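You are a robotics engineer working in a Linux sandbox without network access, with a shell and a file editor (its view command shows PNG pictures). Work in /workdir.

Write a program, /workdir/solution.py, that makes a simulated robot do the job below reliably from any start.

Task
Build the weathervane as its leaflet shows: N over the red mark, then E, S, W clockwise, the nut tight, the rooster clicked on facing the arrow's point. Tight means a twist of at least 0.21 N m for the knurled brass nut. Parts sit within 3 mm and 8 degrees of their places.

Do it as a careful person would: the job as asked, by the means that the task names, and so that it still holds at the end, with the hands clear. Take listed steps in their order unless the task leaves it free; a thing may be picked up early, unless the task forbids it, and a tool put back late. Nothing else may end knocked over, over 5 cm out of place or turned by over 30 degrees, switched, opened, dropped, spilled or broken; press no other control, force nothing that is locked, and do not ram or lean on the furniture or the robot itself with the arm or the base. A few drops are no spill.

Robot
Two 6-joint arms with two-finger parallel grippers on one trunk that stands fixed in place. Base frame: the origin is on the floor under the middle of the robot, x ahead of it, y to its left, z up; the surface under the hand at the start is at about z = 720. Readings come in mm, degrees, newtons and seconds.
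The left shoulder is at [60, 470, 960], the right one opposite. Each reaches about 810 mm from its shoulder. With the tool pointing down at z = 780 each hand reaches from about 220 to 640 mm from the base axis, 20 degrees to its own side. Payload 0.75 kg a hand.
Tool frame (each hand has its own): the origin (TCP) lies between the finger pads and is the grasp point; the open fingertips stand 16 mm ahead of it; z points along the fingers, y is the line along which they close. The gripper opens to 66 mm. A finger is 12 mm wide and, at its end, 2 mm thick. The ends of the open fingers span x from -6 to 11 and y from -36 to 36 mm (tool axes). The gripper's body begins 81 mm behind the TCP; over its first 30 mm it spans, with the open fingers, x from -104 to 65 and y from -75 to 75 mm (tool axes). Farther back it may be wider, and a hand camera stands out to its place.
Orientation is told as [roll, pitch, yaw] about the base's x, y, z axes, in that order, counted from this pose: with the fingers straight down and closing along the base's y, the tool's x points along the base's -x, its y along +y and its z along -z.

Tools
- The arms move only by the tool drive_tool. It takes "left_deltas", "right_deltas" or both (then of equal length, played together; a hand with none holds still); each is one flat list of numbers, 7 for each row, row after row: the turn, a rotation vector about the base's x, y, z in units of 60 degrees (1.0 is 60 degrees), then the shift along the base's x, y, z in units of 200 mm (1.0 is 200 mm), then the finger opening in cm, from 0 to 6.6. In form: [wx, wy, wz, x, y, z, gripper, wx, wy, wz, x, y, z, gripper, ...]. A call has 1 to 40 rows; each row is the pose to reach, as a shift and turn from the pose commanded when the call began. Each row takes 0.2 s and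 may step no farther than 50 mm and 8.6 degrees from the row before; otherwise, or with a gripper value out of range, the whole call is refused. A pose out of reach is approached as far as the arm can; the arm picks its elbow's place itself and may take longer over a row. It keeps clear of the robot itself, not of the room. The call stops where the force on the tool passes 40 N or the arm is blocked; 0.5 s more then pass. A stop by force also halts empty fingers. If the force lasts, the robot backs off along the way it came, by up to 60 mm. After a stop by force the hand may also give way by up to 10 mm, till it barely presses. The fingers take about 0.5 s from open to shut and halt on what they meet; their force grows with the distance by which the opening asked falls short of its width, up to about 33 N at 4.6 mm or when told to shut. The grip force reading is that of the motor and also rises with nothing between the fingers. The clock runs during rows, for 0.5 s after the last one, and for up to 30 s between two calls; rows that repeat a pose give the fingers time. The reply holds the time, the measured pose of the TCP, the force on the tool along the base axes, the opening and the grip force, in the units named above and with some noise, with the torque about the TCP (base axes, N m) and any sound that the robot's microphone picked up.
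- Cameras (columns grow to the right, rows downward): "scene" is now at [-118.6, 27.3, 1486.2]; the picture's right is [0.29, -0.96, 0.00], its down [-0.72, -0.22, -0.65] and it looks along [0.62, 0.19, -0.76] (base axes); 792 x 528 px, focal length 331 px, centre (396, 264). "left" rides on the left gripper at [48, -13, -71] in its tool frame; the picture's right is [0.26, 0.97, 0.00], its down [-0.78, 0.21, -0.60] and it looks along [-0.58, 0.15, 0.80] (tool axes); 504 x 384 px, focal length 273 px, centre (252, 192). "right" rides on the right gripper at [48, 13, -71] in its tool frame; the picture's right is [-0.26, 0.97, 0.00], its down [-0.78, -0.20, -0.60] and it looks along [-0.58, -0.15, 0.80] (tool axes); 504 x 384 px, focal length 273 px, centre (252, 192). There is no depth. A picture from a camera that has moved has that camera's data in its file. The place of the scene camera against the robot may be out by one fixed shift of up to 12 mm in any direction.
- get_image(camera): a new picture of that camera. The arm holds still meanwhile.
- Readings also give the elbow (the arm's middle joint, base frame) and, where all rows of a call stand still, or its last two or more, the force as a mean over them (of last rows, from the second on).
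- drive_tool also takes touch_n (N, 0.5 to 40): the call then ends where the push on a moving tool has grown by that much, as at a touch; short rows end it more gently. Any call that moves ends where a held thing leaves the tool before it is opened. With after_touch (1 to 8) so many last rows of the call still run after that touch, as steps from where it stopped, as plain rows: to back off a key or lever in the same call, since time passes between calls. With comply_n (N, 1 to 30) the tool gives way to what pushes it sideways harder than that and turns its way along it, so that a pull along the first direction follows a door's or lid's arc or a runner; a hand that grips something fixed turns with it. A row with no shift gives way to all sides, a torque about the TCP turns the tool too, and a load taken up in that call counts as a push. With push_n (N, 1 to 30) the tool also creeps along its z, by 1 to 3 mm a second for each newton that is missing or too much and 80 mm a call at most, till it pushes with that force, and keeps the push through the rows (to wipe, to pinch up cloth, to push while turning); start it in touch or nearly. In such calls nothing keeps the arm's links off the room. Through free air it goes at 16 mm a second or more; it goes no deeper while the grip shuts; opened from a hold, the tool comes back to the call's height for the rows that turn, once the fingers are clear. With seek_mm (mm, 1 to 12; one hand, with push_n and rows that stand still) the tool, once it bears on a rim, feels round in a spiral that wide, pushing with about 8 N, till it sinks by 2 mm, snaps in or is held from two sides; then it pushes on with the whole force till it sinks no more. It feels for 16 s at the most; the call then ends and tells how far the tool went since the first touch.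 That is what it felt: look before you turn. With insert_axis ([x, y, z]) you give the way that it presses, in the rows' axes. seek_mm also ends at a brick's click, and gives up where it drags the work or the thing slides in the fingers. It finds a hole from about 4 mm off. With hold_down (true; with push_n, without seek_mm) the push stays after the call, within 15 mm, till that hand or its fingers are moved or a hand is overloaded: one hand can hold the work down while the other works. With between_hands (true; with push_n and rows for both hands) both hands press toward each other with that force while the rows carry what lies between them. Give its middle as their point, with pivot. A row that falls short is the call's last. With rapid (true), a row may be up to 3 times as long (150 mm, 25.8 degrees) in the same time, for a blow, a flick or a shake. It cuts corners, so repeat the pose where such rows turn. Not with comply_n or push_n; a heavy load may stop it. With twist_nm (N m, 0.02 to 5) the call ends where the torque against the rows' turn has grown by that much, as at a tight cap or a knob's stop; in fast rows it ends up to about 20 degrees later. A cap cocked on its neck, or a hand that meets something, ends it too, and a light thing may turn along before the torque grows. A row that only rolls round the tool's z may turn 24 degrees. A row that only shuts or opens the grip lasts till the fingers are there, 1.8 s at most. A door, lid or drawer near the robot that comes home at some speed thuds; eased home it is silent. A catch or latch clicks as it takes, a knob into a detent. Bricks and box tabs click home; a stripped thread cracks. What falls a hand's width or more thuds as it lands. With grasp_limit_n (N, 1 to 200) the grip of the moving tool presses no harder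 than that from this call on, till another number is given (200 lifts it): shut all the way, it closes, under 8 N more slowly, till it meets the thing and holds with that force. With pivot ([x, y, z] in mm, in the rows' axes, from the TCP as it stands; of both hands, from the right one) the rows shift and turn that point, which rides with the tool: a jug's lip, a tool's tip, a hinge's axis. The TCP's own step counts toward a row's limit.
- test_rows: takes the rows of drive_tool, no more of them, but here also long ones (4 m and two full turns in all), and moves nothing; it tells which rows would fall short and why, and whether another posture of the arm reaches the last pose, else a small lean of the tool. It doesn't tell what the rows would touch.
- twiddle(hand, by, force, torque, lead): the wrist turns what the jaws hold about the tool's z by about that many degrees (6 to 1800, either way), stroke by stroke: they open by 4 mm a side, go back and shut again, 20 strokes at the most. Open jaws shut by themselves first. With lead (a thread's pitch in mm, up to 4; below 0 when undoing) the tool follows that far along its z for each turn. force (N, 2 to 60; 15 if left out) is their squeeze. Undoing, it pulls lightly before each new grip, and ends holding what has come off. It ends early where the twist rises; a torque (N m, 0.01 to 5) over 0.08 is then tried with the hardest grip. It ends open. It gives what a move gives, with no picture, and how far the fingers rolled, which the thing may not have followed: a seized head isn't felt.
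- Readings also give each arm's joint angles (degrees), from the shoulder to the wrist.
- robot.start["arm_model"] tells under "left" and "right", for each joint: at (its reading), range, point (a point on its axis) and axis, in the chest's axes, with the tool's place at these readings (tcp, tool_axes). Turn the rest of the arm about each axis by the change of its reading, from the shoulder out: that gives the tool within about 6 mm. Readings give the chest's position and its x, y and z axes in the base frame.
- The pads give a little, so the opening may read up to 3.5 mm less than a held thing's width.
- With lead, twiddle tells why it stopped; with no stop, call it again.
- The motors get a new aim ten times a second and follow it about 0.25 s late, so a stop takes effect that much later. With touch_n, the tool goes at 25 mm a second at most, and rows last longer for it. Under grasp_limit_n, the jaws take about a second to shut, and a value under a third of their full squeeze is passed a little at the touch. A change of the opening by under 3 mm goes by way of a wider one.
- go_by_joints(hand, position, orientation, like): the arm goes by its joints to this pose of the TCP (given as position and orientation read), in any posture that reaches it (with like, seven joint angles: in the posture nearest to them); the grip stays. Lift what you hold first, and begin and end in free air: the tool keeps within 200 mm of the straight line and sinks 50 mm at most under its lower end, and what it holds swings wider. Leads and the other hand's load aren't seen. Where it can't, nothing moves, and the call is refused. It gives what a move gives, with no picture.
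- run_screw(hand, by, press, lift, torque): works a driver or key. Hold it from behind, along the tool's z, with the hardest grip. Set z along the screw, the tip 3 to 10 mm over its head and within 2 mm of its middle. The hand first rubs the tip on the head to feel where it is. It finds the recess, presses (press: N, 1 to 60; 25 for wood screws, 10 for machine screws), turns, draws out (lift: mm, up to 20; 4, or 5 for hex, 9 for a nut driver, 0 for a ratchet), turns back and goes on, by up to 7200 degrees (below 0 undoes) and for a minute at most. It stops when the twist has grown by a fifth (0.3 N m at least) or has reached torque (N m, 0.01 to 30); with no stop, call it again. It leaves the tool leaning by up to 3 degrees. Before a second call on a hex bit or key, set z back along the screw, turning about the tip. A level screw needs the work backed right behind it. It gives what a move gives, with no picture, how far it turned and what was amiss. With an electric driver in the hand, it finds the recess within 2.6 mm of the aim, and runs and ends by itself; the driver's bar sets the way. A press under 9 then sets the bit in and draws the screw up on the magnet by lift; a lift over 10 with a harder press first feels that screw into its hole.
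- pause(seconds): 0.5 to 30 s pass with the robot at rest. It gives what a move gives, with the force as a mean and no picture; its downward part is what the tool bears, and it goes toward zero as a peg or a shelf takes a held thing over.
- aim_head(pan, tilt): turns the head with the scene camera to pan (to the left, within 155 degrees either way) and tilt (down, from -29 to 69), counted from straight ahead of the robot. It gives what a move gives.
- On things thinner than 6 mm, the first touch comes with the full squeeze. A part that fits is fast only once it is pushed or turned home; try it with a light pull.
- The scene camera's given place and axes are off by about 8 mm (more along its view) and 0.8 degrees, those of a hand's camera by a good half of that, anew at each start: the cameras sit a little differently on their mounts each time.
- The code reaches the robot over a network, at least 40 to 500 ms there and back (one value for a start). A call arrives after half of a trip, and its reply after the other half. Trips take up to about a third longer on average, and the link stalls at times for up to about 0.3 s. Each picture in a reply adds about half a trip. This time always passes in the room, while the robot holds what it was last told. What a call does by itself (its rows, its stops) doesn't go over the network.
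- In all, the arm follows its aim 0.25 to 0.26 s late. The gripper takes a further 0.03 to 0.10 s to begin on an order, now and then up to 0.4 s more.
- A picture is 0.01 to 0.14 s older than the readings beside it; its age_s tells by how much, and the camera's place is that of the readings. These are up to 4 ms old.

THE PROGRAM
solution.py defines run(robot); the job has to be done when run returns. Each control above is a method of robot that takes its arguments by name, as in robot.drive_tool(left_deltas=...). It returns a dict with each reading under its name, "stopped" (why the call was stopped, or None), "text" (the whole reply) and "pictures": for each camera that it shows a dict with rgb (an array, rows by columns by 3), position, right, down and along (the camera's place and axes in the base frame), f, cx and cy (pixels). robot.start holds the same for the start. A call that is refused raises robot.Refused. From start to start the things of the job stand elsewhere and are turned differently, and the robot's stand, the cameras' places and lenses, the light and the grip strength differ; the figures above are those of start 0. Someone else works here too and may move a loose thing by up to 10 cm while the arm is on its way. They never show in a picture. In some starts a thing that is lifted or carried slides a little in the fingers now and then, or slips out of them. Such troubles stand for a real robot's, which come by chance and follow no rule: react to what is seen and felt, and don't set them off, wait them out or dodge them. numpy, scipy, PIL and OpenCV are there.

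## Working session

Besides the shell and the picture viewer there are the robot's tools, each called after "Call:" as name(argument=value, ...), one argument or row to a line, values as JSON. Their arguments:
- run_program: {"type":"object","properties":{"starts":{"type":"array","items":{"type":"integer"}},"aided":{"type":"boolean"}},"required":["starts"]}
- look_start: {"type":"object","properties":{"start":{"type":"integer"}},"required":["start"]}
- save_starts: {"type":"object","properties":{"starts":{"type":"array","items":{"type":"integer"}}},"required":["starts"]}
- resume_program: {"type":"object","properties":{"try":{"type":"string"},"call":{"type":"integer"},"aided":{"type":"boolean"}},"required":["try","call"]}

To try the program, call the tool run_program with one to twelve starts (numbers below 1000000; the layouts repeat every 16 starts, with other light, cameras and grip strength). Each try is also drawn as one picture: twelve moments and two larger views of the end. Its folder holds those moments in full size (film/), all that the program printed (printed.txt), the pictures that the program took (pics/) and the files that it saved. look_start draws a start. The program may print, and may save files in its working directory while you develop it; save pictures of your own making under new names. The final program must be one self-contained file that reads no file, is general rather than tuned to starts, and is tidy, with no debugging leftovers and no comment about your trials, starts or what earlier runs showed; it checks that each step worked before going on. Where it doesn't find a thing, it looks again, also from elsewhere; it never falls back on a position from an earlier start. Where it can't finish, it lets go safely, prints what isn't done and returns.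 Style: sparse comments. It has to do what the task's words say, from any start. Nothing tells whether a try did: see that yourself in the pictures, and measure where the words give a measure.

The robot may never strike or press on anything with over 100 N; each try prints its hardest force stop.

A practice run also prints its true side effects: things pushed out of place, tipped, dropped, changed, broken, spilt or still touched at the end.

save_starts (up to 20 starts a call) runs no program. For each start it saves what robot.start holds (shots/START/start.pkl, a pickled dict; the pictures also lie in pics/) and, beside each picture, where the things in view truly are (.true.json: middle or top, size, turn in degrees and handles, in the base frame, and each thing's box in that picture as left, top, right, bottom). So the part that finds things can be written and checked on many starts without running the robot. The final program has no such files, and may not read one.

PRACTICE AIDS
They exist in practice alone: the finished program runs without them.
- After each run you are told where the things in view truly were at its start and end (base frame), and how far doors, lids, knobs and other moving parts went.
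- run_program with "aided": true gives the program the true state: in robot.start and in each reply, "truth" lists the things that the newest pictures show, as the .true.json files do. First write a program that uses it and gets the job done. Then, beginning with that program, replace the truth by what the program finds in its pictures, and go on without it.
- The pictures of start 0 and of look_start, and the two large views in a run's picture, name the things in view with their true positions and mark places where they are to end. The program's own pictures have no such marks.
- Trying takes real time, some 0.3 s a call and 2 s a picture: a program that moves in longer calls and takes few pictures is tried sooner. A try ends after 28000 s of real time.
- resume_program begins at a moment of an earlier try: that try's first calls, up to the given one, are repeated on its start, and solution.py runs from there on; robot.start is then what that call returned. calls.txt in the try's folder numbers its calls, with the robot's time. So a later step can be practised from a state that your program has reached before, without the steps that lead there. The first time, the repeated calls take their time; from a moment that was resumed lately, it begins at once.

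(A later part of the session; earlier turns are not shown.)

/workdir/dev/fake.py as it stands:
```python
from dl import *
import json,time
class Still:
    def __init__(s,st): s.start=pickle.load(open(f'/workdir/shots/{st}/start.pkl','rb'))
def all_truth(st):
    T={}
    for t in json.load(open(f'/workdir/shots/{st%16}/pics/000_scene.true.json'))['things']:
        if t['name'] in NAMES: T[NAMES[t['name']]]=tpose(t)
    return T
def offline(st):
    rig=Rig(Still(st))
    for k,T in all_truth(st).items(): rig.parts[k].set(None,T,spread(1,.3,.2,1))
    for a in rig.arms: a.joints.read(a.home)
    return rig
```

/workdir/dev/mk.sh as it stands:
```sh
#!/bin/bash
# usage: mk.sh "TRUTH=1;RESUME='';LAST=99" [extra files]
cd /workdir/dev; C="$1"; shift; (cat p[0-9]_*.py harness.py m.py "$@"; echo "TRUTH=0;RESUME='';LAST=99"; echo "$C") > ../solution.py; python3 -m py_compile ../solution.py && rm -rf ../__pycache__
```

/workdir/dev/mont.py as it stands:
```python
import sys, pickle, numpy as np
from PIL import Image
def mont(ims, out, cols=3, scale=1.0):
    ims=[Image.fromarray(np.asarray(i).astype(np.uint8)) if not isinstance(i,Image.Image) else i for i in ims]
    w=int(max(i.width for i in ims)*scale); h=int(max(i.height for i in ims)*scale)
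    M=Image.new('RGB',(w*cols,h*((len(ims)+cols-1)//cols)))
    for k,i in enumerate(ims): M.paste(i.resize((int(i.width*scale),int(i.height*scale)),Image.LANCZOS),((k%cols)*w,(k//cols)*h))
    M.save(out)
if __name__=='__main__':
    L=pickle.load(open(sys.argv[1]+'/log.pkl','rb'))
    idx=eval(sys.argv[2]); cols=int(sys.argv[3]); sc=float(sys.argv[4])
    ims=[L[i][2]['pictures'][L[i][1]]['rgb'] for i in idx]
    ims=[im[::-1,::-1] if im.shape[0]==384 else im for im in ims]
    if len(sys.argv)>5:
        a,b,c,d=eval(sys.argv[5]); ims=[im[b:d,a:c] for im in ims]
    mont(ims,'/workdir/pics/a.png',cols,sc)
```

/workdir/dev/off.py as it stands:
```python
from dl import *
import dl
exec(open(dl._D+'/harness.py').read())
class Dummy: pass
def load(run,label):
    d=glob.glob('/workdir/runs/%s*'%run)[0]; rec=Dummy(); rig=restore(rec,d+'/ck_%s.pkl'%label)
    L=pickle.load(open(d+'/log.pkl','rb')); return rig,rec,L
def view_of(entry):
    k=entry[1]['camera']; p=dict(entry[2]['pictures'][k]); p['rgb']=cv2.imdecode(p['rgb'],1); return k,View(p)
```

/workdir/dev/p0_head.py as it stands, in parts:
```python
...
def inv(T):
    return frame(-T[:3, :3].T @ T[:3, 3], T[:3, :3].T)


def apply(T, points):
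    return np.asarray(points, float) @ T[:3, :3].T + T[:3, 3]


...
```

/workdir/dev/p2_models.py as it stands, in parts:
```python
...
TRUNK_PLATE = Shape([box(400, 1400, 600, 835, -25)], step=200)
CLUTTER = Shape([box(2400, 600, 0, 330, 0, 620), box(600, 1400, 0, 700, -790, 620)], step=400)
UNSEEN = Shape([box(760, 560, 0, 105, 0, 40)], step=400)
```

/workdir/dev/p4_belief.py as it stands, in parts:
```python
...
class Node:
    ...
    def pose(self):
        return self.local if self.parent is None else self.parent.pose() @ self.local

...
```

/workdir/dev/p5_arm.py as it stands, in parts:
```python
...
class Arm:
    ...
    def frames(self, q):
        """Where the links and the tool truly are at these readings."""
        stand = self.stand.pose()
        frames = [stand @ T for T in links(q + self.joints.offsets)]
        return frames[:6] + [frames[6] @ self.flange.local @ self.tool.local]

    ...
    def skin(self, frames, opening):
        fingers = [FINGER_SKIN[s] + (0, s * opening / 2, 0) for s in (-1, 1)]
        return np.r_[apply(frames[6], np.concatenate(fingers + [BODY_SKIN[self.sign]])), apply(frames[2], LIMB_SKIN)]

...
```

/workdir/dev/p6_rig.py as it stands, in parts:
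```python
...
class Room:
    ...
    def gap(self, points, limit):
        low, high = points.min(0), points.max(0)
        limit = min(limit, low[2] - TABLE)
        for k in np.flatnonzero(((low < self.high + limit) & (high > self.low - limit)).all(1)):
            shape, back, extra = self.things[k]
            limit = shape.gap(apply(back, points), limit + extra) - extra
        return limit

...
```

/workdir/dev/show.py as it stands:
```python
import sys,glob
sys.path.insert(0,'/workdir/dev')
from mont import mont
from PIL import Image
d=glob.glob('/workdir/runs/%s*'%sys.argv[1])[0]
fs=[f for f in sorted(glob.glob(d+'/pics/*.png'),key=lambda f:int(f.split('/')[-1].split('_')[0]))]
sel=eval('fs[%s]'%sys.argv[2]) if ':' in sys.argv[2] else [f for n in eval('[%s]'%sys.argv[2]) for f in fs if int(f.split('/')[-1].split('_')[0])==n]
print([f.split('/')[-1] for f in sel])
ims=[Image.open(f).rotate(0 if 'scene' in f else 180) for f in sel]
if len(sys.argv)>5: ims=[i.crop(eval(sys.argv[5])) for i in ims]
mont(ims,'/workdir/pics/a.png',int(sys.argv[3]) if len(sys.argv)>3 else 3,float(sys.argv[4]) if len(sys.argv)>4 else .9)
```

Call:
run_program(
  starts=[1,3,4,5,6,8,10,11,12,13,14,15],
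  aided=true,
)

```text
start 1: the program ran to its end; ended at 60 s after 31 calls; force stops 0; side effects: none; picture: runs/017_start1/film.png
truly, at the start (base frame, mm): weathervane base middle [488.0, 11.0, 831.0], turned -90.0 degrees; louvred cupola middle [544.0, 114.0, 755.0], turned 11.0 degrees; copper roof middle [502.0, 231.0, 746.0], turned -90.0 degrees; large copper ball middle [283.0, -11.0, 743.0], turned -15.0 degrees; compass cross middle [367.0, 180.0, 737.0], turned -90.0 degrees; small copper ball middle [369.0, -72.0, 739.0], turned 105.0 degrees; north letter middle [321.0, -120.0, 754.0], turned -90.0 degrees; east letter middle [383.0, -190.0, 754.0], turned -90.0 degrees; south letter middle [321.0, -190.0, 754.0], turned -90.0 degrees; west letter middle [383.0, -120.0, 754.0], turned -90.0 degrees; vane arrow middle [523.0, -149.0, 746.0], turned -90.0 degrees; knurled brass nut middle [410.0, -249.0, 736.0], turned -166.0 degrees; painted rooster middle [458.0, -149.0, 777.0], turned -90.0 degrees; grey parts board middle [418.0, 11.0, 730.0], turned -90.0 degrees; single flag base middle [640.0, 125.0, 741.0], turned -90.0 degrees
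truly, at the end (base frame, mm): weathervane base middle [488.0, 11.0, 831.0], turned -90.0 degrees; louvred cupola middle [544.0, 114.0, 755.0], turned 11.0 degrees; copper roof middle [502.0, 231.0, 746.0], turned -90.0 degrees; large copper ball middle [283.0, -11.0, 743.0], turned -15.0 degrees; compass cross middle [367.0, 180.0, 737.0], turned -90.0 degrees; small copper ball middle [369.0, -72.0, 739.0], turned 105.0 degrees; north letter middle [321.0, -120.0, 754.0], turned -90.0 degrees; east letter middle [383.0, -190.0, 754.0], turned -90.0 degrees; south letter middle [321.0, -190.0, 754.0], turned -90.0 degrees; west letter middle [383.0, -120.0, 754.0], turned -90.0 degrees; vane arrow middle [523.0, -149.0, 746.0], turned -90.0 degrees; knurled brass nut middle [410.0, -249.0, 736.0], turned -166.0 degrees; painted rooster middle [458.0, -149.0, 777.0], turned -90.0 degrees; long-staffed vintage flag cloth middle [624.0, 555.0, 1067.0]

start 3: the program ran to its end; ended at 66 s after 32 calls; force stops 0; side effects: none; picture: runs/017_start3/film.png
truly, at the start (base frame, mm): weathervane base middle [490.0, 61.0, 832.0], turned -88.0 degrees; louvred cupola middle [358.0, 13.0, 755.0], turned 27.0 degrees; copper roof middle [497.0, 278.0, 746.0], turned -88.0 degrees; large copper ball middle [370.0, 85.0, 743.0], turned -88.0 degrees; compass cross middle [366.0, 225.0, 737.0], turned -88.0 degrees; small copper ball middle [534.0, -30.0, 739.0], turned 16.0 degrees; north letter middle [328.0, -76.0, 754.0], turned -88.0 degrees; east letter middle [393.0, -143.0, 754.0], turned -88.0 degrees; south letter middle [330.0, -145.0, 754.0], turned -88.0 degrees; west letter middle [390.0, -73.0, 754.0], turned -88.0 degrees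; vane arrow middle [370.0, -257.0, 737.0], turned 4.0 degrees; knurled brass nut middle [463.0, -179.0, 736.0], turned 166.0 degrees; painted rooster middle [466.0, -100.0, 777.0], turned -88.0 degrees; grey parts board middle [422.0, 57.0, 731.0], turned -88.0 degrees; single flag base middle [640.0, 125.0, 741.0], turned -90.0 degrees; long-staffed vintage flag cloth middle [624.0, 555.0, 1067.0]
truly, at the end (base frame, mm): weathervane base middle [490.0, 61.0, 832.0], turned -88.0 degrees; louvred cupola middle [358.0, 13.0, 755.0], turned 27.0 degrees; copper roof middle [497.0, 278.0, 746.0], turned -88.0 degrees; large copper ball middle [370.0, 85.0, 743.0], turned -88.0 degrees; compass cross middle [366.0, 225.0, 737.0], turned -88.0 degrees; small copper ball middle [534.0, -30.0, 739.0], turned 16.0 degrees; north letter middle [328.0, -76.0, 754.0], turned -88.0 degrees; east letter middle [393.0, -143.0, 754.0], turned -88.0 degrees; south letter middle [330.0, -145.0, 754.0], turned -88.0 degrees; west letter middle [390.0, -73.0, 754.0], turned -88.0 degrees; vane arrow middle [370.0, -257.0, 737.0], turned 4.0 degrees; knurled brass nut middle [463.0, -179.0, 736.0], turned 166.0 degrees; painted rooster middle [466.0, -100.0, 777.0], turned -88.0 degrees; long-staffed vintage flag cloth middle [624.0, 555.0, 1067.0]

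start 4: the program ran to its end; ended at 74 s after 31 calls; force stops 0; side effects: none; picture: runs/017_start4/film.png
truly, at the start (base frame, mm): weathervane base middle [478.0, 106.0, 831.0], turned -15.0 degrees; louvred cupola middle [306.0, 117.0, 755.0], turned -180.0 degrees; copper roof middle [536.0, 311.0, 746.0], turned 47.0 degrees; large copper ball middle [363.0, 44.0, 743.0], turned 134.0 degrees; compass cross middle [370.0, 280.0, 737.0], turned -90.0 degrees; small copper ball middle [259.0, -15.0, 730.0], turned 163.0 degrees; north letter middle [323.0, -20.0, 754.0], turned -90.0 degrees; east letter middle [385.0, -90.0, 754.0], turned -90.0 degrees; south letter middle [323.0, -90.0, 754.0], turned -90.0 degrees; west letter middle [385.0, -20.0, 754.0], turned -90.0 degrees; vane arrow middle [422.0, -76.0, 746.0], turned -93.0 degrees; knurled brass nut middle [265.0, 40.0, 727.0], turned -129.0 degrees; painted rooster middle [460.0, -49.0, 777.0], turned -90.0 degrees; grey parts board middle [420.0, 110.0, 730.0], turned -90.0 degrees; single flag base middle [640.0, 225.0, 741.0], turned -90.0 degrees
truly, at the end (base frame, mm): weathervane base middle [478.0, 106.0, 831.0], turned -15.0 degrees; louvred cupola middle [306.0, 117.0, 755.0], turned -180.0 degrees; copper roof middle [536.0, 311.0, 746.0], turned 47.0 degrees; large copper ball middle [363.0, 44.0, 743.0], turned 134.0 degrees; compass cross middle [370.0, 280.0, 737.0], turned -90.0 degrees; small copper ball middle [259.0, -15.0, 730.0], turned 163.0 degrees; north letter middle [323.0, -20.0, 754.0], turned -90.0 degrees; east letter middle [385.0, -90.0, 754.0], turned -90.0 degrees; south letter middle [323.0, -90.0, 754.0], turned -90.0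 degrees; west letter middle [385.0, -20.0, 754.0], turned -90.0 degrees; vane arrow middle [422.0, -76.0, 746.0], turned -93.0 degrees; knurled brass nut middle [265.0, 40.0, 727.0], turned -129.0 degrees; painted rooster middle [460.0, -49.0, 777.0], turned -90.0 degrees; long-staffed vintage flag cloth middle [623.0, 655.0, 1067.0]

start 5: the program ran to its end; ended at 62 s after 31 calls; force stops 0; side effects: none; picture: runs/017_start5/film.png
truly, at the start (base frame, mm): weathervane base middle [486.0, 16.0, 831.0], turned -89.0 degrees; louvred cupola middle [505.0, 137.0, 755.0], turned -89.0 degrees; copper roof middle [589.0, 258.0, 742.0], turned 91.0 degrees; large copper ball middle [494.0, 237.0, 743.0], turned -88.0 degrees; compass cross middle [365.0, 185.0, 737.0], turned -89.0 degrees; small copper ball middle [313.0, -50.0, 739.0], turned 78.0 degrees; north letter middle [321.0, -115.0, 754.0], turned -89.0 degrees; east letter middle [383.0, -185.0, 754.0], turned -89.0 degrees; south letter middle [321.0, -185.0, 754.0], turned -89.0 degrees; west letter middle [383.0, -115.0, 754.0], turned -89.0 degrees; vane arrow middle [523.0, -143.0, 746.0], turned -89.0 degrees; knurled brass nut middle [414.0, -245.0, 736.0], turned 10.0 degrees; painted rooster middle [458.0, -143.0, 777.0], turned -89.0 degrees; grey parts board middle [416.0, 16.0, 730.0], turned -89.0 degrees; single flag base middle [640.0, 125.0, 741.0], turned -90.0 degrees
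truly, at the end (base frame, mm): weathervane base middle [486.0, 16.0, 831.0], turned -89.0 degrees; louvred cupola middle [505.0, 137.0, 755.0], turned -89.0 degrees; copper roof middle [589.0, 258.0, 742.0], turned 91.0 degrees; large copper ball middle [494.0, 237.0, 743.0], turned -88.0 degrees; compass cross middle [365.0, 185.0, 737.0], turned -89.0 degrees; small copper ball middle [313.0, -50.0, 739.0], turned 78.0 degrees; north letter middle [321.0, -115.0, 754.0], turned -89.0 degrees; east letter middle [383.0, -185.0, 754.0], turned -89.0 degrees; south letter middle [321.0, -185.0, 754.0], turned -89.0 degrees; west letter middle [383.0, -115.0, 754.0], turned -89.0 degrees; vane arrow middle [523.0, -143.0, 746.0], turned -89.0 degrees; knurled brass nut middle [414.0, -245.0, 736.0], turned 10.0 degrees; painted rooster middle [458.0, -143.0, 777.0], turned -89.0 degrees; long-staffed vintage flag cloth middle [624.0, 555.0, 1067.0]

start 6: the program ran to its end; ended at 76 s after 32 calls; force stops 0; side effects: none; picture: runs/017_start6/film.png
truly, at the start (base frame, mm): weathervane base middle [488.0, 133.0, 832.0], turned -88.0 degrees; louvred cupola middle [503.0, 253.0, 755.0], turned -88.0 degrees; copper roof middle [584.0, 368.0, 742.0], turned 72.0 degrees; large copper ball middle [264.0, 48.0, 734.0], turned -51.0 degrees; compass cross middle [362.0, 298.0, 737.0], turned -88.0 degrees; small copper ball middle [378.0, 180.0, 739.0], turned -128.0 degrees; north letter middle [326.0, -3.0, 755.0], turned -88.0 degrees; east letter middle [390.0, -71.0, 755.0], turned -88.0 degrees; south letter middle [328.0, -73.0, 755.0], turned -88.0 degrees; west letter middle [388.0, -1.0, 754.0], turned -88.0 degrees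; vane arrow middle [529.0, -26.0, 746.0], turned -88.0 degrees; knurled brass nut middle [279.0, -72.0, 732.0], turned -143.0 degrees; painted rooster middle [464.0, -27.0, 777.0], turned -88.0 degrees; grey parts board middle [418.0, 130.0, 731.0], turned -88.0 degrees
truly, at the end (base frame, mm): weathervane base middle [488.0, 133.0, 832.0], turned -88.0 degrees; louvred cupola middle [503.0, 253.0, 755.0], turned -88.0 degrees; copper roof middle [584.0, 368.0, 742.0], turned 72.0 degrees; large copper ball middle [264.0, 48.0, 734.0], turned -51.0 degrees; compass cross middle [362.0, 298.0, 737.0], turned -88.0 degrees; small copper ball middle [378.0, 180.0, 739.0], turned -128.0 degrees; north letter middle [326.0, -3.0, 755.0], turned -88.0 degrees; east letter middle [390.0, -71.0, 755.0], turned -88.0 degrees; south letter middle [328.0, -73.0, 755.0], turned -88.0 degrees; west letter middle [388.0, -1.0, 754.0], turned -88.0 degrees; vane arrow middle [529.0, -26.0, 746.0], turned -88.0 degrees; knurled brass nut middle [279.0, -72.0, 732.0], turned -143.0 degrees; painted rooster middle [464.0, -27.0, 777.0], turned -88.0 degrees; long-staffed vintage flag cloth middle [624.0, 655.0, 1067.0]

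start 8: the program ran to its end; ended at 64 s after 31 calls; force stops 0; side effects: none; picture: runs/017_start8/film.png
truly, at the start (base frame, mm): weathervane base middle [481.0, 12.0, 831.0], turned -89.0 degrees; louvred cupola middle [498.0, 132.0, 755.0], turned -89.0 degrees; copper roof middle [555.0, 237.0, 745.0], turned 166.0 degrees; large copper ball middle [572.0, 135.0, 734.0], turned 172.0 degrees; compass cross middle [357.0, 179.0, 737.0], turned -89.0 degrees; small copper ball middle [495.0, -95.0, 739.0], turned -163.0 degrees; north letter middle [317.0, -122.0, 754.0], turned -89.0 degrees; east letter middle [381.0, -191.0, 754.0], turned -89.0 degrees; south letter middle [319.0, -192.0, 754.0], turned -89.0 degrees; west letter middle [379.0, -121.0, 754.0], turned -89.0 degrees; vane arrow middle [290.0, -130.0, 746.0], turned 89.0 degrees; knurled brass nut middle [356.0, 26.0, 736.0], turned -47.0 degrees; painted rooster middle [455.0, -148.0, 777.0], turned -89.0 degrees; grey parts board middle [411.0, 10.0, 730.0], turned -89.0 degrees; single flag base middle [640.0, 125.0, 741.0], turned -90.0 degrees
truly, at the end (base frame, mm): weathervane base middle [481.0, 12.0, 831.0], turned -89.0 degrees; louvred cupola middle [498.0, 132.0, 755.0], turned -89.0 degrees; copper roof middle [555.0, 237.0, 745.0], turned 166.0 degrees; large copper ball middle [572.0, 135.0, 734.0], turned 172.0 degrees; compass cross middle [357.0, 179.0, 737.0], turned -89.0 degrees; small copper ball middle [495.0, -95.0, 739.0], turned -163.0 degrees; north letter middle [317.0, -122.0, 754.0], turned -89.0 degrees; east letter middle [381.0, -191.0, 754.0], turned -89.0 degrees; south letter middle [319.0, -192.0, 754.0], turned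 -89.0 degrees; west letter middle [379.0, -121.0, 754.0], turned -89.0 degrees; vane arrow middle [290.0, -130.0, 746.0], turned 89.0 degrees; knurled brass nut middle [356.0, 26.0, 736.0], turned -47.0 degrees; painted rooster middle [455.0, -148.0, 777.0], turned -89.0 degrees; long-staffed vintage flag cloth middle [624.0, 555.0, 1067.0]

start 10: the program ran to its end; ended at 81 s after 18 calls; force stops 0; side effects: none; picture: runs/017_start10/film.png
truly, at the start (base frame, mm): weathervane base middle [449.0, 124.0, 831.0], turned 42.0 degrees; louvred cupola middle [410.0, 240.0, 755.0], turned -45.0 degrees; copper roof middle [384.0, 360.0, 745.0], turned 120.0 degrees; large copper ball middle [420.0, -123.0, 734.0], turned -55.0 degrees; compass cross middle [276.0, 177.0, 737.0], turned -45.0 degrees; small copper ball middle [574.0, 96.0, 739.0], turned 115.0 degrees; north letter middle [455.0, -69.0, 754.0], turned -45.0 degrees; east letter middle [548.0, -74.0, 754.0], turned -45.0 degrees; south letter middle [504.0, -118.0, 754.0], turned -45.0 degrees; west letter middle [499.0, -25.0, 754.0], turned -45.0 degrees; vane arrow middle [510.0, -83.0, 746.0], turned 133.0 degrees; knurled brass nut middle [363.0, -23.0, 736.0], turned 134.0 degrees; painted rooster middle [572.0, 8.0, 777.0], turned -45.0 degrees; grey parts board middle [431.0, 92.0, 730.0], turned -45.0 degrees; single flag base middle [506.0, 329.0, 741.0], turned -45.0 degrees; small navy stick flag middle [500.0, 450.0, 723.0], turned -47.0 degrees
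truly, at the end (base frame, mm): weathervane base middle [449.0, 124.0, 831.0], turned 42.0 degrees; louvred cupola middle [410.0, 240.0, 755.0], turned -45.0 degrees; copper roof middle [384.0, 360.0, 745.0], turned 120.0 degrees; large copper ball middle [420.0, -123.0, 734.0], turned -55.0 degrees; compass cross middle [276.0, 177.0, 737.0], turned -45.0 degrees; small copper ball middle [574.0, 96.0, 739.0], turned 115.0 degrees; north letter middle [455.0, -69.0, 754.0], turned -45.0 degrees; east letter middle [548.0, -74.0, 754.0], turned -45.0 degrees; south letter middle [504.0, -118.0, 754.0], turned -45.0 degrees; west letter middle [499.0, -25.0, 754.0], turned -45.0 degrees; vane arrow middle [510.0, -83.0, 746.0], turned 133.0 degrees; knurled brass nut middle [363.0, -23.0, 736.0], turned 134.0 degrees; painted rooster middle [572.0, 8.0, 777.0], turned -45.0 degrees; long-staffed vintage flag cloth middle [190.0, 621.0, 1067.0]; single flag base middle [506.0, 329.0, 741.0], turned -45.0 degrees

start 11: the program ran to its end; ended at 69 s after 31 calls; force stops 0; side effects: none; picture: runs/017_start11/film.png
truly, at the start (base frame, mm): weathervane base middle [482.0, -5.0, 831.0], turned -90.0 degrees; louvred cupola middle [502.0, 115.0, 755.0], turned -90.0 degrees; copper roof middle [497.0, 215.0, 746.0], turned -90.0 degrees; large copper ball middle [607.0, 257.0, 734.0], turned -156.0 degrees; compass cross middle [362.0, 165.0, 737.0], turned -90.0 degrees; small copper ball middle [578.0, 168.0, 730.0], turned -18.0 degrees; north letter middle [315.0, -135.0, 754.0], turned -90.0 degrees; east letter middle [377.0, -205.0, 754.0], turned -90.0 degrees; south letter middle [315.0, -205.0, 754.0], turned -90.0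 degrees; west letter middle [377.0, -135.0, 754.0], turned -90.0 degrees; vane arrow middle [517.0, -165.0, 746.0], turned -90.0 degrees; knurled brass nut middle [393.0, -48.0, 736.0], turned 111.0 degrees; painted rooster middle [452.0, -164.0, 777.0], turned -90.0 degrees; grey parts board middle [412.0, -5.0, 730.0], turned -90.0 degrees; single flag base middle [640.0, 125.0, 741.0], turned -90.0 degrees
truly, at the end (base frame, mm): weathervane base middle [482.0, -5.0, 831.0], turned -90.0 degrees; louvred cupola middle [502.0, 115.0, 755.0], turned -90.0 degrees; copper roof middle [497.0, 215.0, 746.0], turned -90.0 degrees; large copper ball middle [607.0, 257.0, 734.0], turned -156.0 degrees; compass cross middle [362.0, 165.0, 737.0], turned -90.0 degrees; small copper ball middle [578.0, 168.0, 730.0], turned -18.0 degrees; north letter middle [315.0, -135.0, 754.0], turned -90.0 degrees; east letter middle [377.0, -205.0, 754.0], turned -90.0 degrees; south letter middle [315.0, -205.0, 754.0], turned -90.0 degrees; west letter middle [377.0, -135.0, 754.0], turned -90.0 degrees; vane arrow middle [517.0, -165.0, 746.0], turned -90.0 degrees; knurled brass nut middle [393.0, -48.0, 736.0], turned 111.0 degrees; painted rooster middle [452.0, -164.0, 777.0], turned -90.0 degrees; long-staffed vintage flag cloth middle [624.0, 555.0, 1067.0]

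start 12: the program ran to its end; ended at 79 s after 18 calls; force stops 0; side effects: none; picture: runs/017_start12/film.png
truly, at the start (base frame, mm): weathervane base middle [445.0, 177.0, 831.0], turned -45.0 degrees; louvred cupola middle [375.0, 276.0, 755.0], turned -45.0 degrees; copper roof middle [346.0, 366.0, 746.0], turned -137.0 degrees; large copper ball middle [508.0, 296.0, 734.0], turned -36.0 degrees; compass cross middle [240.0, 212.0, 737.0], turned -45.0 degrees; small copper ball middle [384.0, 22.0, 739.0], turned -144.0 degrees; north letter middle [419.0, -33.0, 754.0], turned -45.0 degrees; east letter middle [513.0, -39.0, 754.0], turned -45.0 degrees; south letter middle [469.0, -83.0, 754.0], turned -45.0 degrees; west letter middle [463.0, 11.0, 754.0], turned -45.0 degrees; vane arrow middle [583.0, 89.0, 746.0], turned -45.0 degrees; knurled brass nut middle [519.0, -148.0, 729.0], turned 110.0 degrees; painted rooster middle [537.0, 43.0, 777.0], turned -45.0 degrees; grey parts board middle [396.0, 127.0, 730.0], turned -45.0 degrees; single flag base middle [470.0, 364.0, 741.0], turned -45.0 degrees; small navy stick flag middle [464.0, 486.0, 723.0], turned -47.0 degrees
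truly, at the end (base frame, mm): weathervane base middle [445.0, 177.0, 831.0], turned -45.0 degrees; louvred cupola middle [375.0, 276.0, 755.0], turned -45.0 degrees; copper roof middle [346.0, 366.0, 746.0], turned -137.0 degrees; large copper ball middle [508.0, 296.0, 734.0], turned -36.0 degrees; compass cross middle [240.0, 212.0, 737.0], turned -45.0 degrees; small copper ball middle [384.0, 22.0, 739.0], turned -144.0 degrees; north letter middle [419.0, -33.0, 754.0], turned -45.0 degrees; east letter middle [513.0, -39.0, 754.0], turned -45.0 degrees; south letter middle [469.0, -83.0, 754.0], turned -45.0 degrees; west letter middle [463.0, 11.0, 754.0], turned -45.0 degrees; vane arrow middle [583.0, 89.0, 746.0], turned -45.0 degrees; knurled brass nut middle [519.0, -148.0, 729.0], turned 110.0 degrees; painted rooster middle [537.0, 43.0, 777.0], turned -45.0 degrees; long-staffed vintage flag cloth middle [154.0, 656.0, 1067.0]; single flag base middle [470.0, 364.0, 741.0], turned -45.0 degrees

start 13: the program ran to its end; ended at 78 s after 18 calls; force stops 0; side effects: none; picture: runs/017_start13/film.png
truly, at the start (base frame, mm): weathervane base middle [481.0, 141.0, 831.0], turned -45.0 degrees; louvred cupola middle [410.0, 240.0, 755.0], turned -45.0 degrees; copper roof middle [368.0, 334.0, 746.0], turned -139.0 degrees; large copper ball middle [425.0, -95.0, 743.0], turned 173.0 degrees; compass cross middle [276.0, 177.0, 737.0], turned -45.0 degrees; small copper ball middle [379.0, 1.0, 739.0], turned -173.0 degrees; north letter middle [455.0, -69.0, 754.0], turned -45.0 degrees; east letter middle [548.0, -74.0, 754.0], turned -45.0 degrees; south letter middle [504.0, -118.0, 754.0], turned -45.0 degrees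; west letter middle [499.0, -25.0, 754.0], turned -45.0 degrees; vane arrow middle [619.0, 53.0, 746.0], turned -45.0 degrees; knurled brass nut middle [493.0, 28.0, 736.0], turned -130.0 degrees; painted rooster middle [572.0, 8.0, 777.0], turned -45.0 degrees; grey parts board middle [431.0, 92.0, 730.0], turned -45.0 degrees; single flag base middle [506.0, 329.0, 741.0], turned -45.0 degrees; table tool drawer middle [362.0, 192.0, 608.0], slid to 0.0 (shut 0.0, open 300.0)
truly, at the end (base frame, mm): weathervane base middle [481.0, 141.0, 831.0], turned -45.0 degrees; louvred cupola middle [410.0, 240.0, 755.0], turned -45.0 degrees; copper roof middle [368.0, 334.0, 746.0], turned -139.0 degrees; large copper ball middle [425.0, -95.0, 743.0], turned 173.0 degrees; compass cross middle [276.0, 177.0, 737.0], turned -45.0 degrees; small copper ball middle [379.0, 1.0, 739.0], turned -173.0 degrees; north letter middle [455.0, -69.0, 754.0], turned -45.0 degrees; east letter middle [548.0, -74.0, 754.0], turned -45.0 degrees; south letter middle [504.0, -118.0, 754.0], turned -45.0 degrees; west letter middle [499.0, -25.0, 754.0], turned -45.0 degrees; vane arrow middle [619.0, 53.0, 746.0], turned -45.0 degrees; knurled brass nut middle [493.0, 28.0, 736.0], turned -130.0 degrees; painted rooster middle [572.0, 8.0, 777.0], turned -45.0 degrees; long-staffed vintage flag cloth middle [190.0, 621.0, 1067.0]
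truly, parts that move: table tool drawer slides from 0 (shut) to 300 (open) mm: 0 at the start, 0 to 0 on the way, 0 at the end

start 14: the program ran to its end; ended at 85 s after 19 calls; force stops 0; side effects: none; picture: runs/017_start14/film.png
truly, at the start (base frame, mm): weathervane base middle [436.0, 84.0, 831.0], turned -131.0 degrees; louvred cupola middle [410.0, 240.0, 755.0], turned -45.0 degrees; copper roof middle [402.0, 405.0, 740.0], turned -118.0 degrees; large copper ball middle [463.0, -135.0, 743.0], turned 8.0 degrees; compass cross middle [276.0, 177.0, 737.0], turned -45.0 degrees; small copper ball middle [607.0, -132.0, 732.0], turned 151.0 degrees; north letter middle [455.0, -69.0, 754.0], turned -45.0 degrees; east letter middle [548.0, -74.0, 754.0], turned -45.0 degrees; south letter middle [504.0, -118.0, 754.0], turned -45.0 degrees; west letter middle [499.0, -25.0, 754.0], turned -45.0 degrees; vane arrow middle [619.0, 53.0, 746.0], turned -45.0 degrees; knurled brass nut middle [399.0, -45.0, 736.0], turned 173.0 degrees; painted rooster middle [572.0, 8.0, 777.0], turned -45.0 degrees; grey parts board middle [431.0, 92.0, 730.0], turned -45.0 degrees; single flag base middle [506.0, 329.0, 741.0], turned -45.0 degrees
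truly, at the end (base frame, mm): weathervane base middle [436.0, 84.0, 831.0], turned -131.0 degrees; louvred cupola middle [410.0, 240.0, 755.0], turned -45.0 degrees; copper roof middle [402.0, 405.0, 740.0], turned -118.0 degrees; large copper ball middle [463.0, -135.0, 743.0], turned 8.0 degrees; compass cross middle [276.0, 177.0, 737.0], turned -45.0 degrees; small copper ball middle [607.0, -132.0, 732.0], turned 151.0 degrees; north letter middle [455.0, -69.0, 754.0], turned -45.0 degrees; east letter middle [548.0, -74.0, 754.0], turned -45.0 degrees; south letter middle [504.0, -118.0, 754.0], turned -45.0 degrees; west letter middle [499.0, -25.0, 754.0], turned -45.0 degrees; vane arrow middle [619.0, 53.0, 746.0], turned -45.0 degrees; knurled brass nut middle [399.0, -45.0, 736.0], turned 173.0 degrees; painted rooster middle [572.0, 8.0, 777.0], turned -45.0 degrees; long-staffed vintage flag cloth middle [190.0, 621.0, 1067.0]; single flag base middle [506.0, 329.0, 741.0], turned -45.0 degrees

start 15: the program ran to its end; ended at 105 s after 32 calls; force stops 0; side effects: none; picture: runs/017_start15/film.png
truly, at the start (base frame, mm): weathervane base middle [445.0, 177.0, 831.0], turned -45.0 degrees; louvred cupola middle [375.0, 305.0, 755.0], turned 47.0 degrees; copper roof middle [301.0, 343.0, 746.0], turned -45.0 degrees; large copper ball middle [390.0, -62.0, 743.0], turned 175.0 degrees; compass cross middle [240.0, 212.0, 737.0], turned -45.0 degrees; small copper ball middle [553.0, -115.0, 732.0], turned -26.0 degrees; north letter middle [419.0, -33.0, 754.0], turned -45.0 degrees; east letter middle [513.0, -39.0, 754.0], turned -45.0 degrees; south letter middle [469.0, -83.0, 754.0], turned -45.0 degrees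; west letter middle [463.0, 11.0, 754.0], turned -45.0 degrees; vane arrow middle [583.0, 88.0, 746.0], turned -45.0 degrees; knurled brass nut middle [310.0, 129.0, 736.0], turned 119.0 degrees; painted rooster middle [537.0, 43.0, 777.0], turned -45.0 degrees; grey parts board middle [396.0, 127.0, 730.0], turned -45.0 degrees; single flag base middle [470.0, 364.0, 741.0], turned -45.0 degrees
truly, at the end (base frame, mm): weathervane base middle [445.0, 177.0, 831.0], turned -45.0 degrees; louvred cupola middle [375.0, 305.0, 755.0], turned 47.0 degrees; copper roof middle [301.0, 343.0, 746.0], turned -45.0 degrees; large copper ball middle [390.0, -62.0, 743.0], turned 175.0 degrees; compass cross middle [240.0, 212.0, 737.0], turned -45.0 degrees; small copper ball middle [553.0, -115.0, 732.0], turned -26.0 degrees; north letter middle [419.0, -33.0, 754.0], turned -45.0 degrees; east letter middle [513.0, -39.0, 754.0], turned -45.0 degrees; south letter middle [469.0, -83.0, 754.0], turned -45.0 degrees; west letter middle [463.0, 11.0, 754.0], turned -45.0 degrees; vane arrow middle [583.0, 88.0, 746.0], turned -45.0 degrees; knurled brass nut middle [310.0, 129.0, 736.0], turned 119.0 degrees; painted rooster middle [537.0, 43.0, 777.0], turned -45.0 degrees; long-staffed vintage flag cloth middle [155.0, 656.0, 1067.0]; single flag base middle [470.0, 364.0, 741.0], turned -45.0 degrees
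truly, parts that move: table tool drawer slides from 0 (shut) to 300 (open) mm: 0 at the start, 0 to 0 on the way, 0 at the end
```

```bash
cd /workdir/runs; for s in 1 6 10 14 15; do echo == $s; cat 017_start$s/trace.txt | cut -c1-620; cat 017_start$s/printed.txt | tail -3; ls 017_start$s/pics/*.png | wc -l; done; cut -c1-80 017_start10/calls.txt; cd ..; python3 dev/show.py 017_start1/ "3:16" 4 0.75
```

```text
== 1
[31 60s 74r] == mark toured
[31 60s 80r] {'cupola': [92, 78, 94, 91, 94, 86, 89, 78, 83, 79], 'roof': [81, 83, 87, 86, 84, 86, 78, 79], 'large ball': [96, 82, 87, 91], 'cross': [73, 69, 81, 72, 73, 81, 68, 85, 71], 'arrow': [75, 72, 76, 74, 83, 79, 76, 73, 78], 'rooster': [78, 72, 69, 71, 74, 66, 70, 61], 'small ball': [76, 87, 89, 87, 83, 87], 'N': [65, 75, 75, 75, 68, 71], 'W': [62, 67, 87, 76, 65, 64], 'nut': [69, 90, 82], 'E': [61, 88, 73, 69, 72], 'S': [65, 62, 66, 71]}
[31 60s 80r] == step 1 cpu 10
16
== 6
[32 76s 90r] == mark toured
[32 76s 96r] {'cupola': [84, 87, 85, 81, 96, 87, 47, 74, 83, 71], 'roof': [76, 77, 76, 81, 78, 71, 66], 'small ball': [90, 84, 85, 83, 89, 87, 84, 96, 82], 'cross': [70, 69, 71, 70, 72, 81, 71, 70, 70], 'arrow': [69, 73, 76, 70, 73, 71, 74, 73, 74], 'rooster': [76, 59, 66, 71, 71, 63], 'large ball': [76, 90, 96, 82, 79, 87], 'N': [68, 65, 66, 68, 59, 70], 'E': [64, 73, 69], 'S': [68, 66, 54], 'W': [65, 65, 73], 'nut': [75, 78]}
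[32 76s 96r] == step 1 cpu 9
16
== 10
[18 81s 141r] == mark toured
[18 81s 146r] {'cupola': [77, 89, 79, 90], 'small ball': [77, 75, 83, 83], 'W': [75, 69], 'arrow': [77, 76, 87], 'rooster': [70, 73, 71, 69], 'roof': [85, 71], 'cross': [74, 76], 'E': [88, 77], 'large ball': [83], 'N': [73], 'S': [64]}
[18 81s 146r] == step 1 cpu 48
10
== 14
[19 85s 155r] == mark toured
[19 85s 157r] {'cupola': [80, 85, 78, 92], 'arrow': [63, 65, 76, 63, 71, 63], 'rooster': [62, 68, 68, 62, 64], 'roof': [71, 77], 'cross': [76, 95, 72], 'E': [84, 74], 'large ball': [82], 'small ball': [71], 'nut': [80], 'N': [66], 'S': [63], 'W': [68]}
[19 85s 157r] == step 1 cpu 54
10
== 15
[32 104s 113r] == mark toured
[32 104s 121r] {'cupola': [97, 80, 88, 86, 86, 92, 78, 71, 73, 79], 'roof': [87, 89, 85, 88, 94, 72, 66], 'large ball': [90, 80], 'cross': [78, 73, 79, 75, 78, 65, 58], 'N': [55, 61, 55], 'W': [60, 70, 75, 57, 64, 57], 'arrow': [78, 69, 72, 70, 72, 63, 62, 68, 60, 66], 'nut': [77, 76, 70, 80, 76, 69, 67, 40], 'rooster': [71, 75, 65, 70, 65, 59, 60, 68], 'small ball': [70, 74], 'E': [61, 88, 67], 'S': [57, 51]}
[32 104s 121r] == step 1 cpu 15
16
1 0.8 s go_by_joints
2 3.3 s drive_tool
3 4.2 s go_by_joints
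4 7.3 s drive_tool
5 7.5 s get_image
6 45.0 s drive_tool
7 45.2 s get_image
8 54.1 s drive_tool
9 54.3 s get_image
10 63.4 s drive_tool
11 63.5 s get_image
12 66.0 s drive_tool
13 66.2 s get_image
14 69.5 s drive_tool
15 69.7 s get_image
16 73.2 s drive_tool
17 73.3 s get_image
18 81.3 s drive_tool
[]Traceback (most recent call last):
  File "/workdir/dev/show.py", line 11, in <module>
    mont(ims,'/workdir/pics/a.png',int(sys.argv[3]) if len(sys.argv)>3 else 3,float(sys.argv[4]) if len(sys.argv)>4 else .9)
    ~~~~^^^^^^^^^^^^^^^^^^^^^^^^^^^^^^^^^^^^^^^^^^^^^^^^^^^^^^^^^^^^^^^^^^^^^^^^^^^^^^^^^^^^^^^^^^^^^^^^^^^^^^^^^^^^^^^^^^^^
  File "/workdir/dev/mont.py", line 5, in mont
    w=int(max(i.width for i in ims)*scale); h=int(max(i.height for i in ims)*scale)
          ~~~^^^^^^^^^^^^^^^^^^^^^^
ValueError: max() iterable argument is empty
```

View /workdir/pics/a.png

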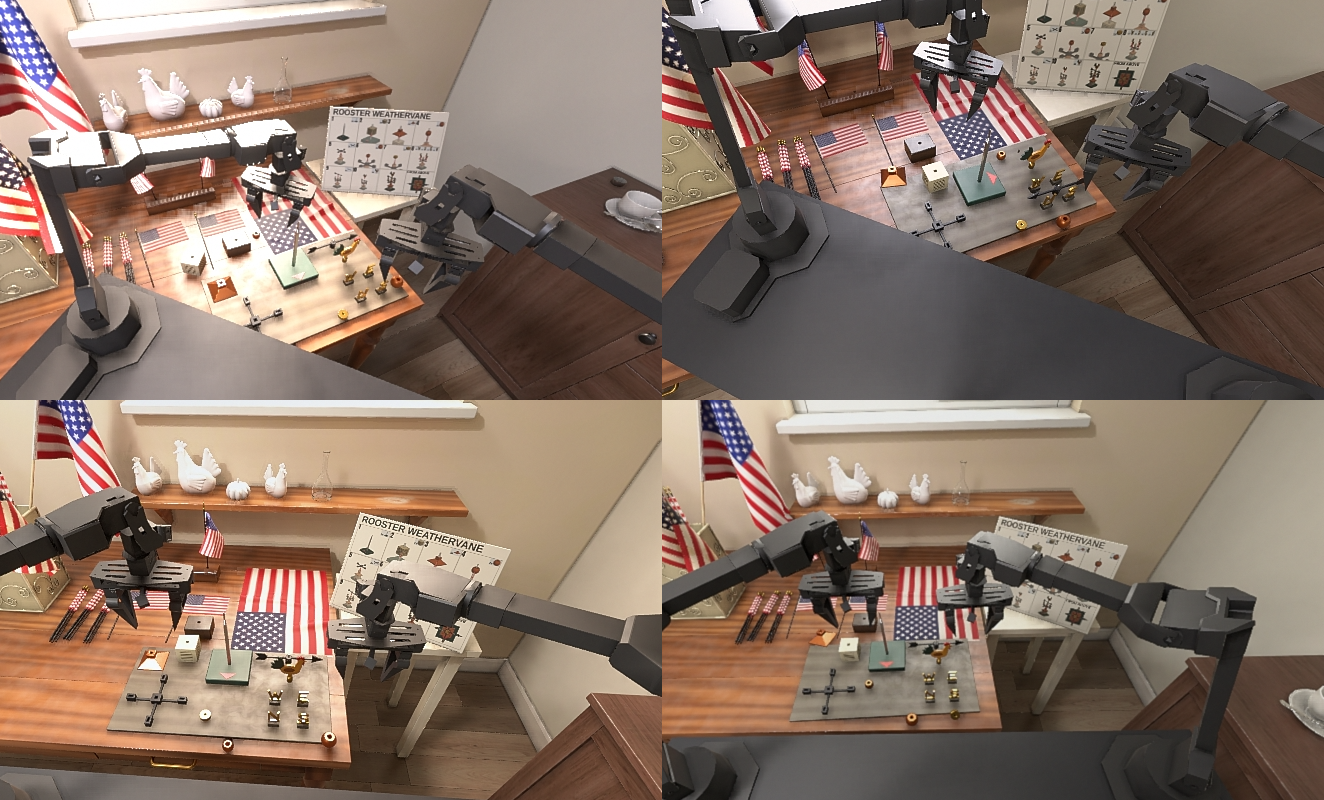

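```bash
cd /workdir/dev; sed -i "s#glob.glob('/workdir/runs/%s\*'%sys.argv\[1\])\[0\]#sorted(glob.glob('/workdir/runs/%s*'%sys.argv[1]))[0]#" show.py; sed -i "s#glob.glob('/workdir/runs/%s\*'%run)\[0\]#sorted(glob.glob('/workdir/runs/%s*'%run))[0]#" off.py
python3 - <<'E'
from fake import *
for st in (10,15):
    rig=offline(st); a=rig.arms[0]; b=rig.parts['board'].pose(); P=apply(inv(b),a.skin(a.frames(a.home),66)); print(st,CLUTTER.gap(P,100),(inv(b)@a.origin)[:3,3],(inv(b)@a.frames(a.home)[2])[:3,3])
E
sed -i 's/box(600, 1400, 0, 700, -790, 620)/box(600, 1200, 0, 700, -760, 720)/' p2_models.py
cd ..; python3 dev/show.py 017_start1 "4:16" 4 0.75
```

```text
10 -95.18939994107586 [-529.62    4.95  240.  ] [-595.62  -25.82  537.06]
15 -81.05085026951303 [-480.13    4.95  240.  ] [-546.12  -25.82  537.06]
['008_left.png', '011_left.png', '013_left.png', '016_left.png', '018_left.png', '021_left.png', '025_right.png', '027_right.png', '030_right.png', '032_right.png', '035_right.png', '037_right.png']
```

View /workdir/pics/a.png

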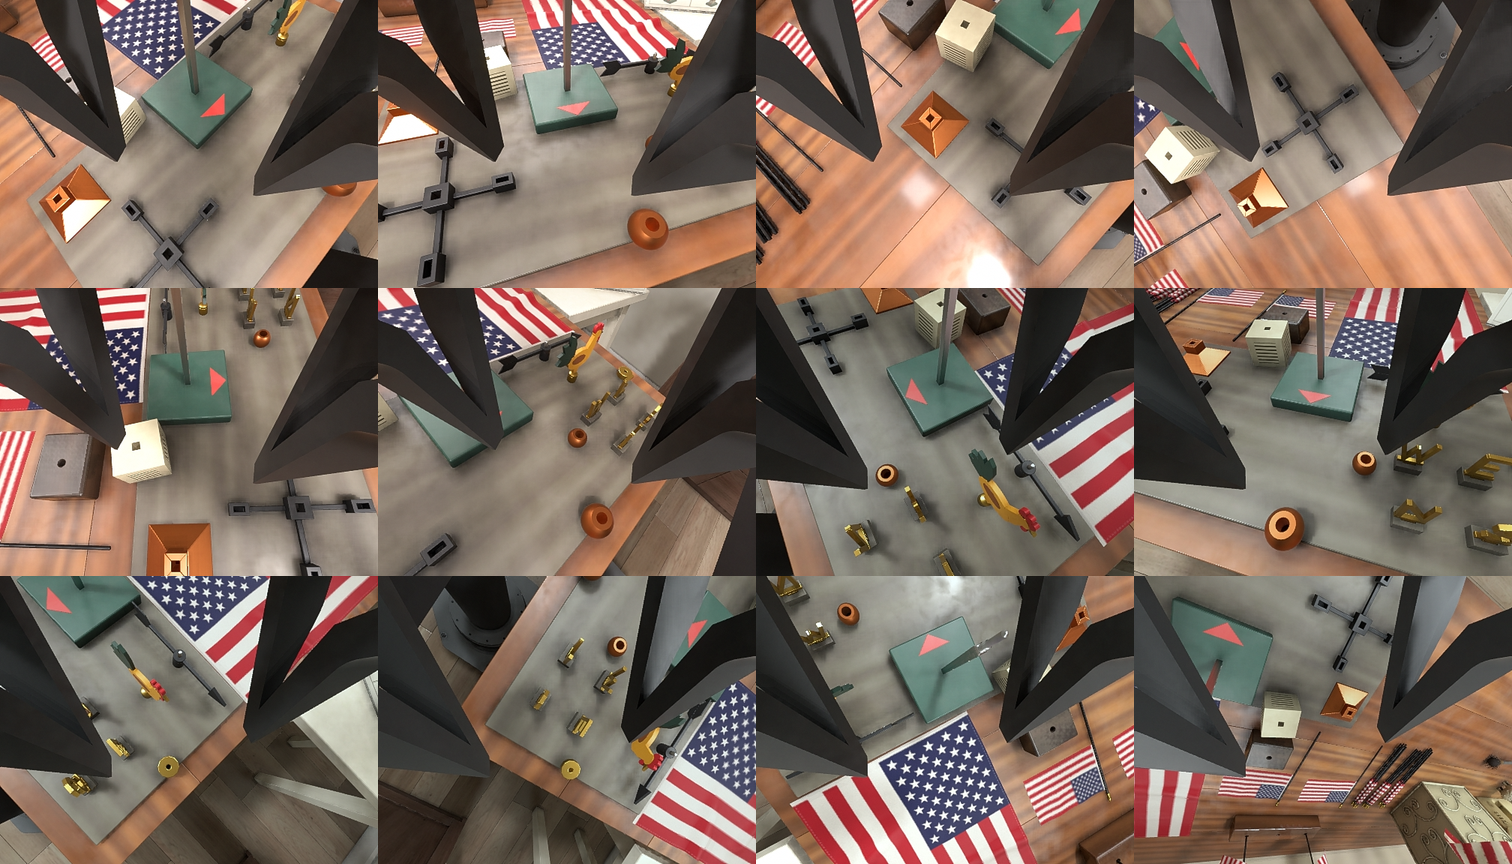

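```bash
cd /workdir/dev; ./mk.sh "TRUTH=1"
```

```text
(no output)
```

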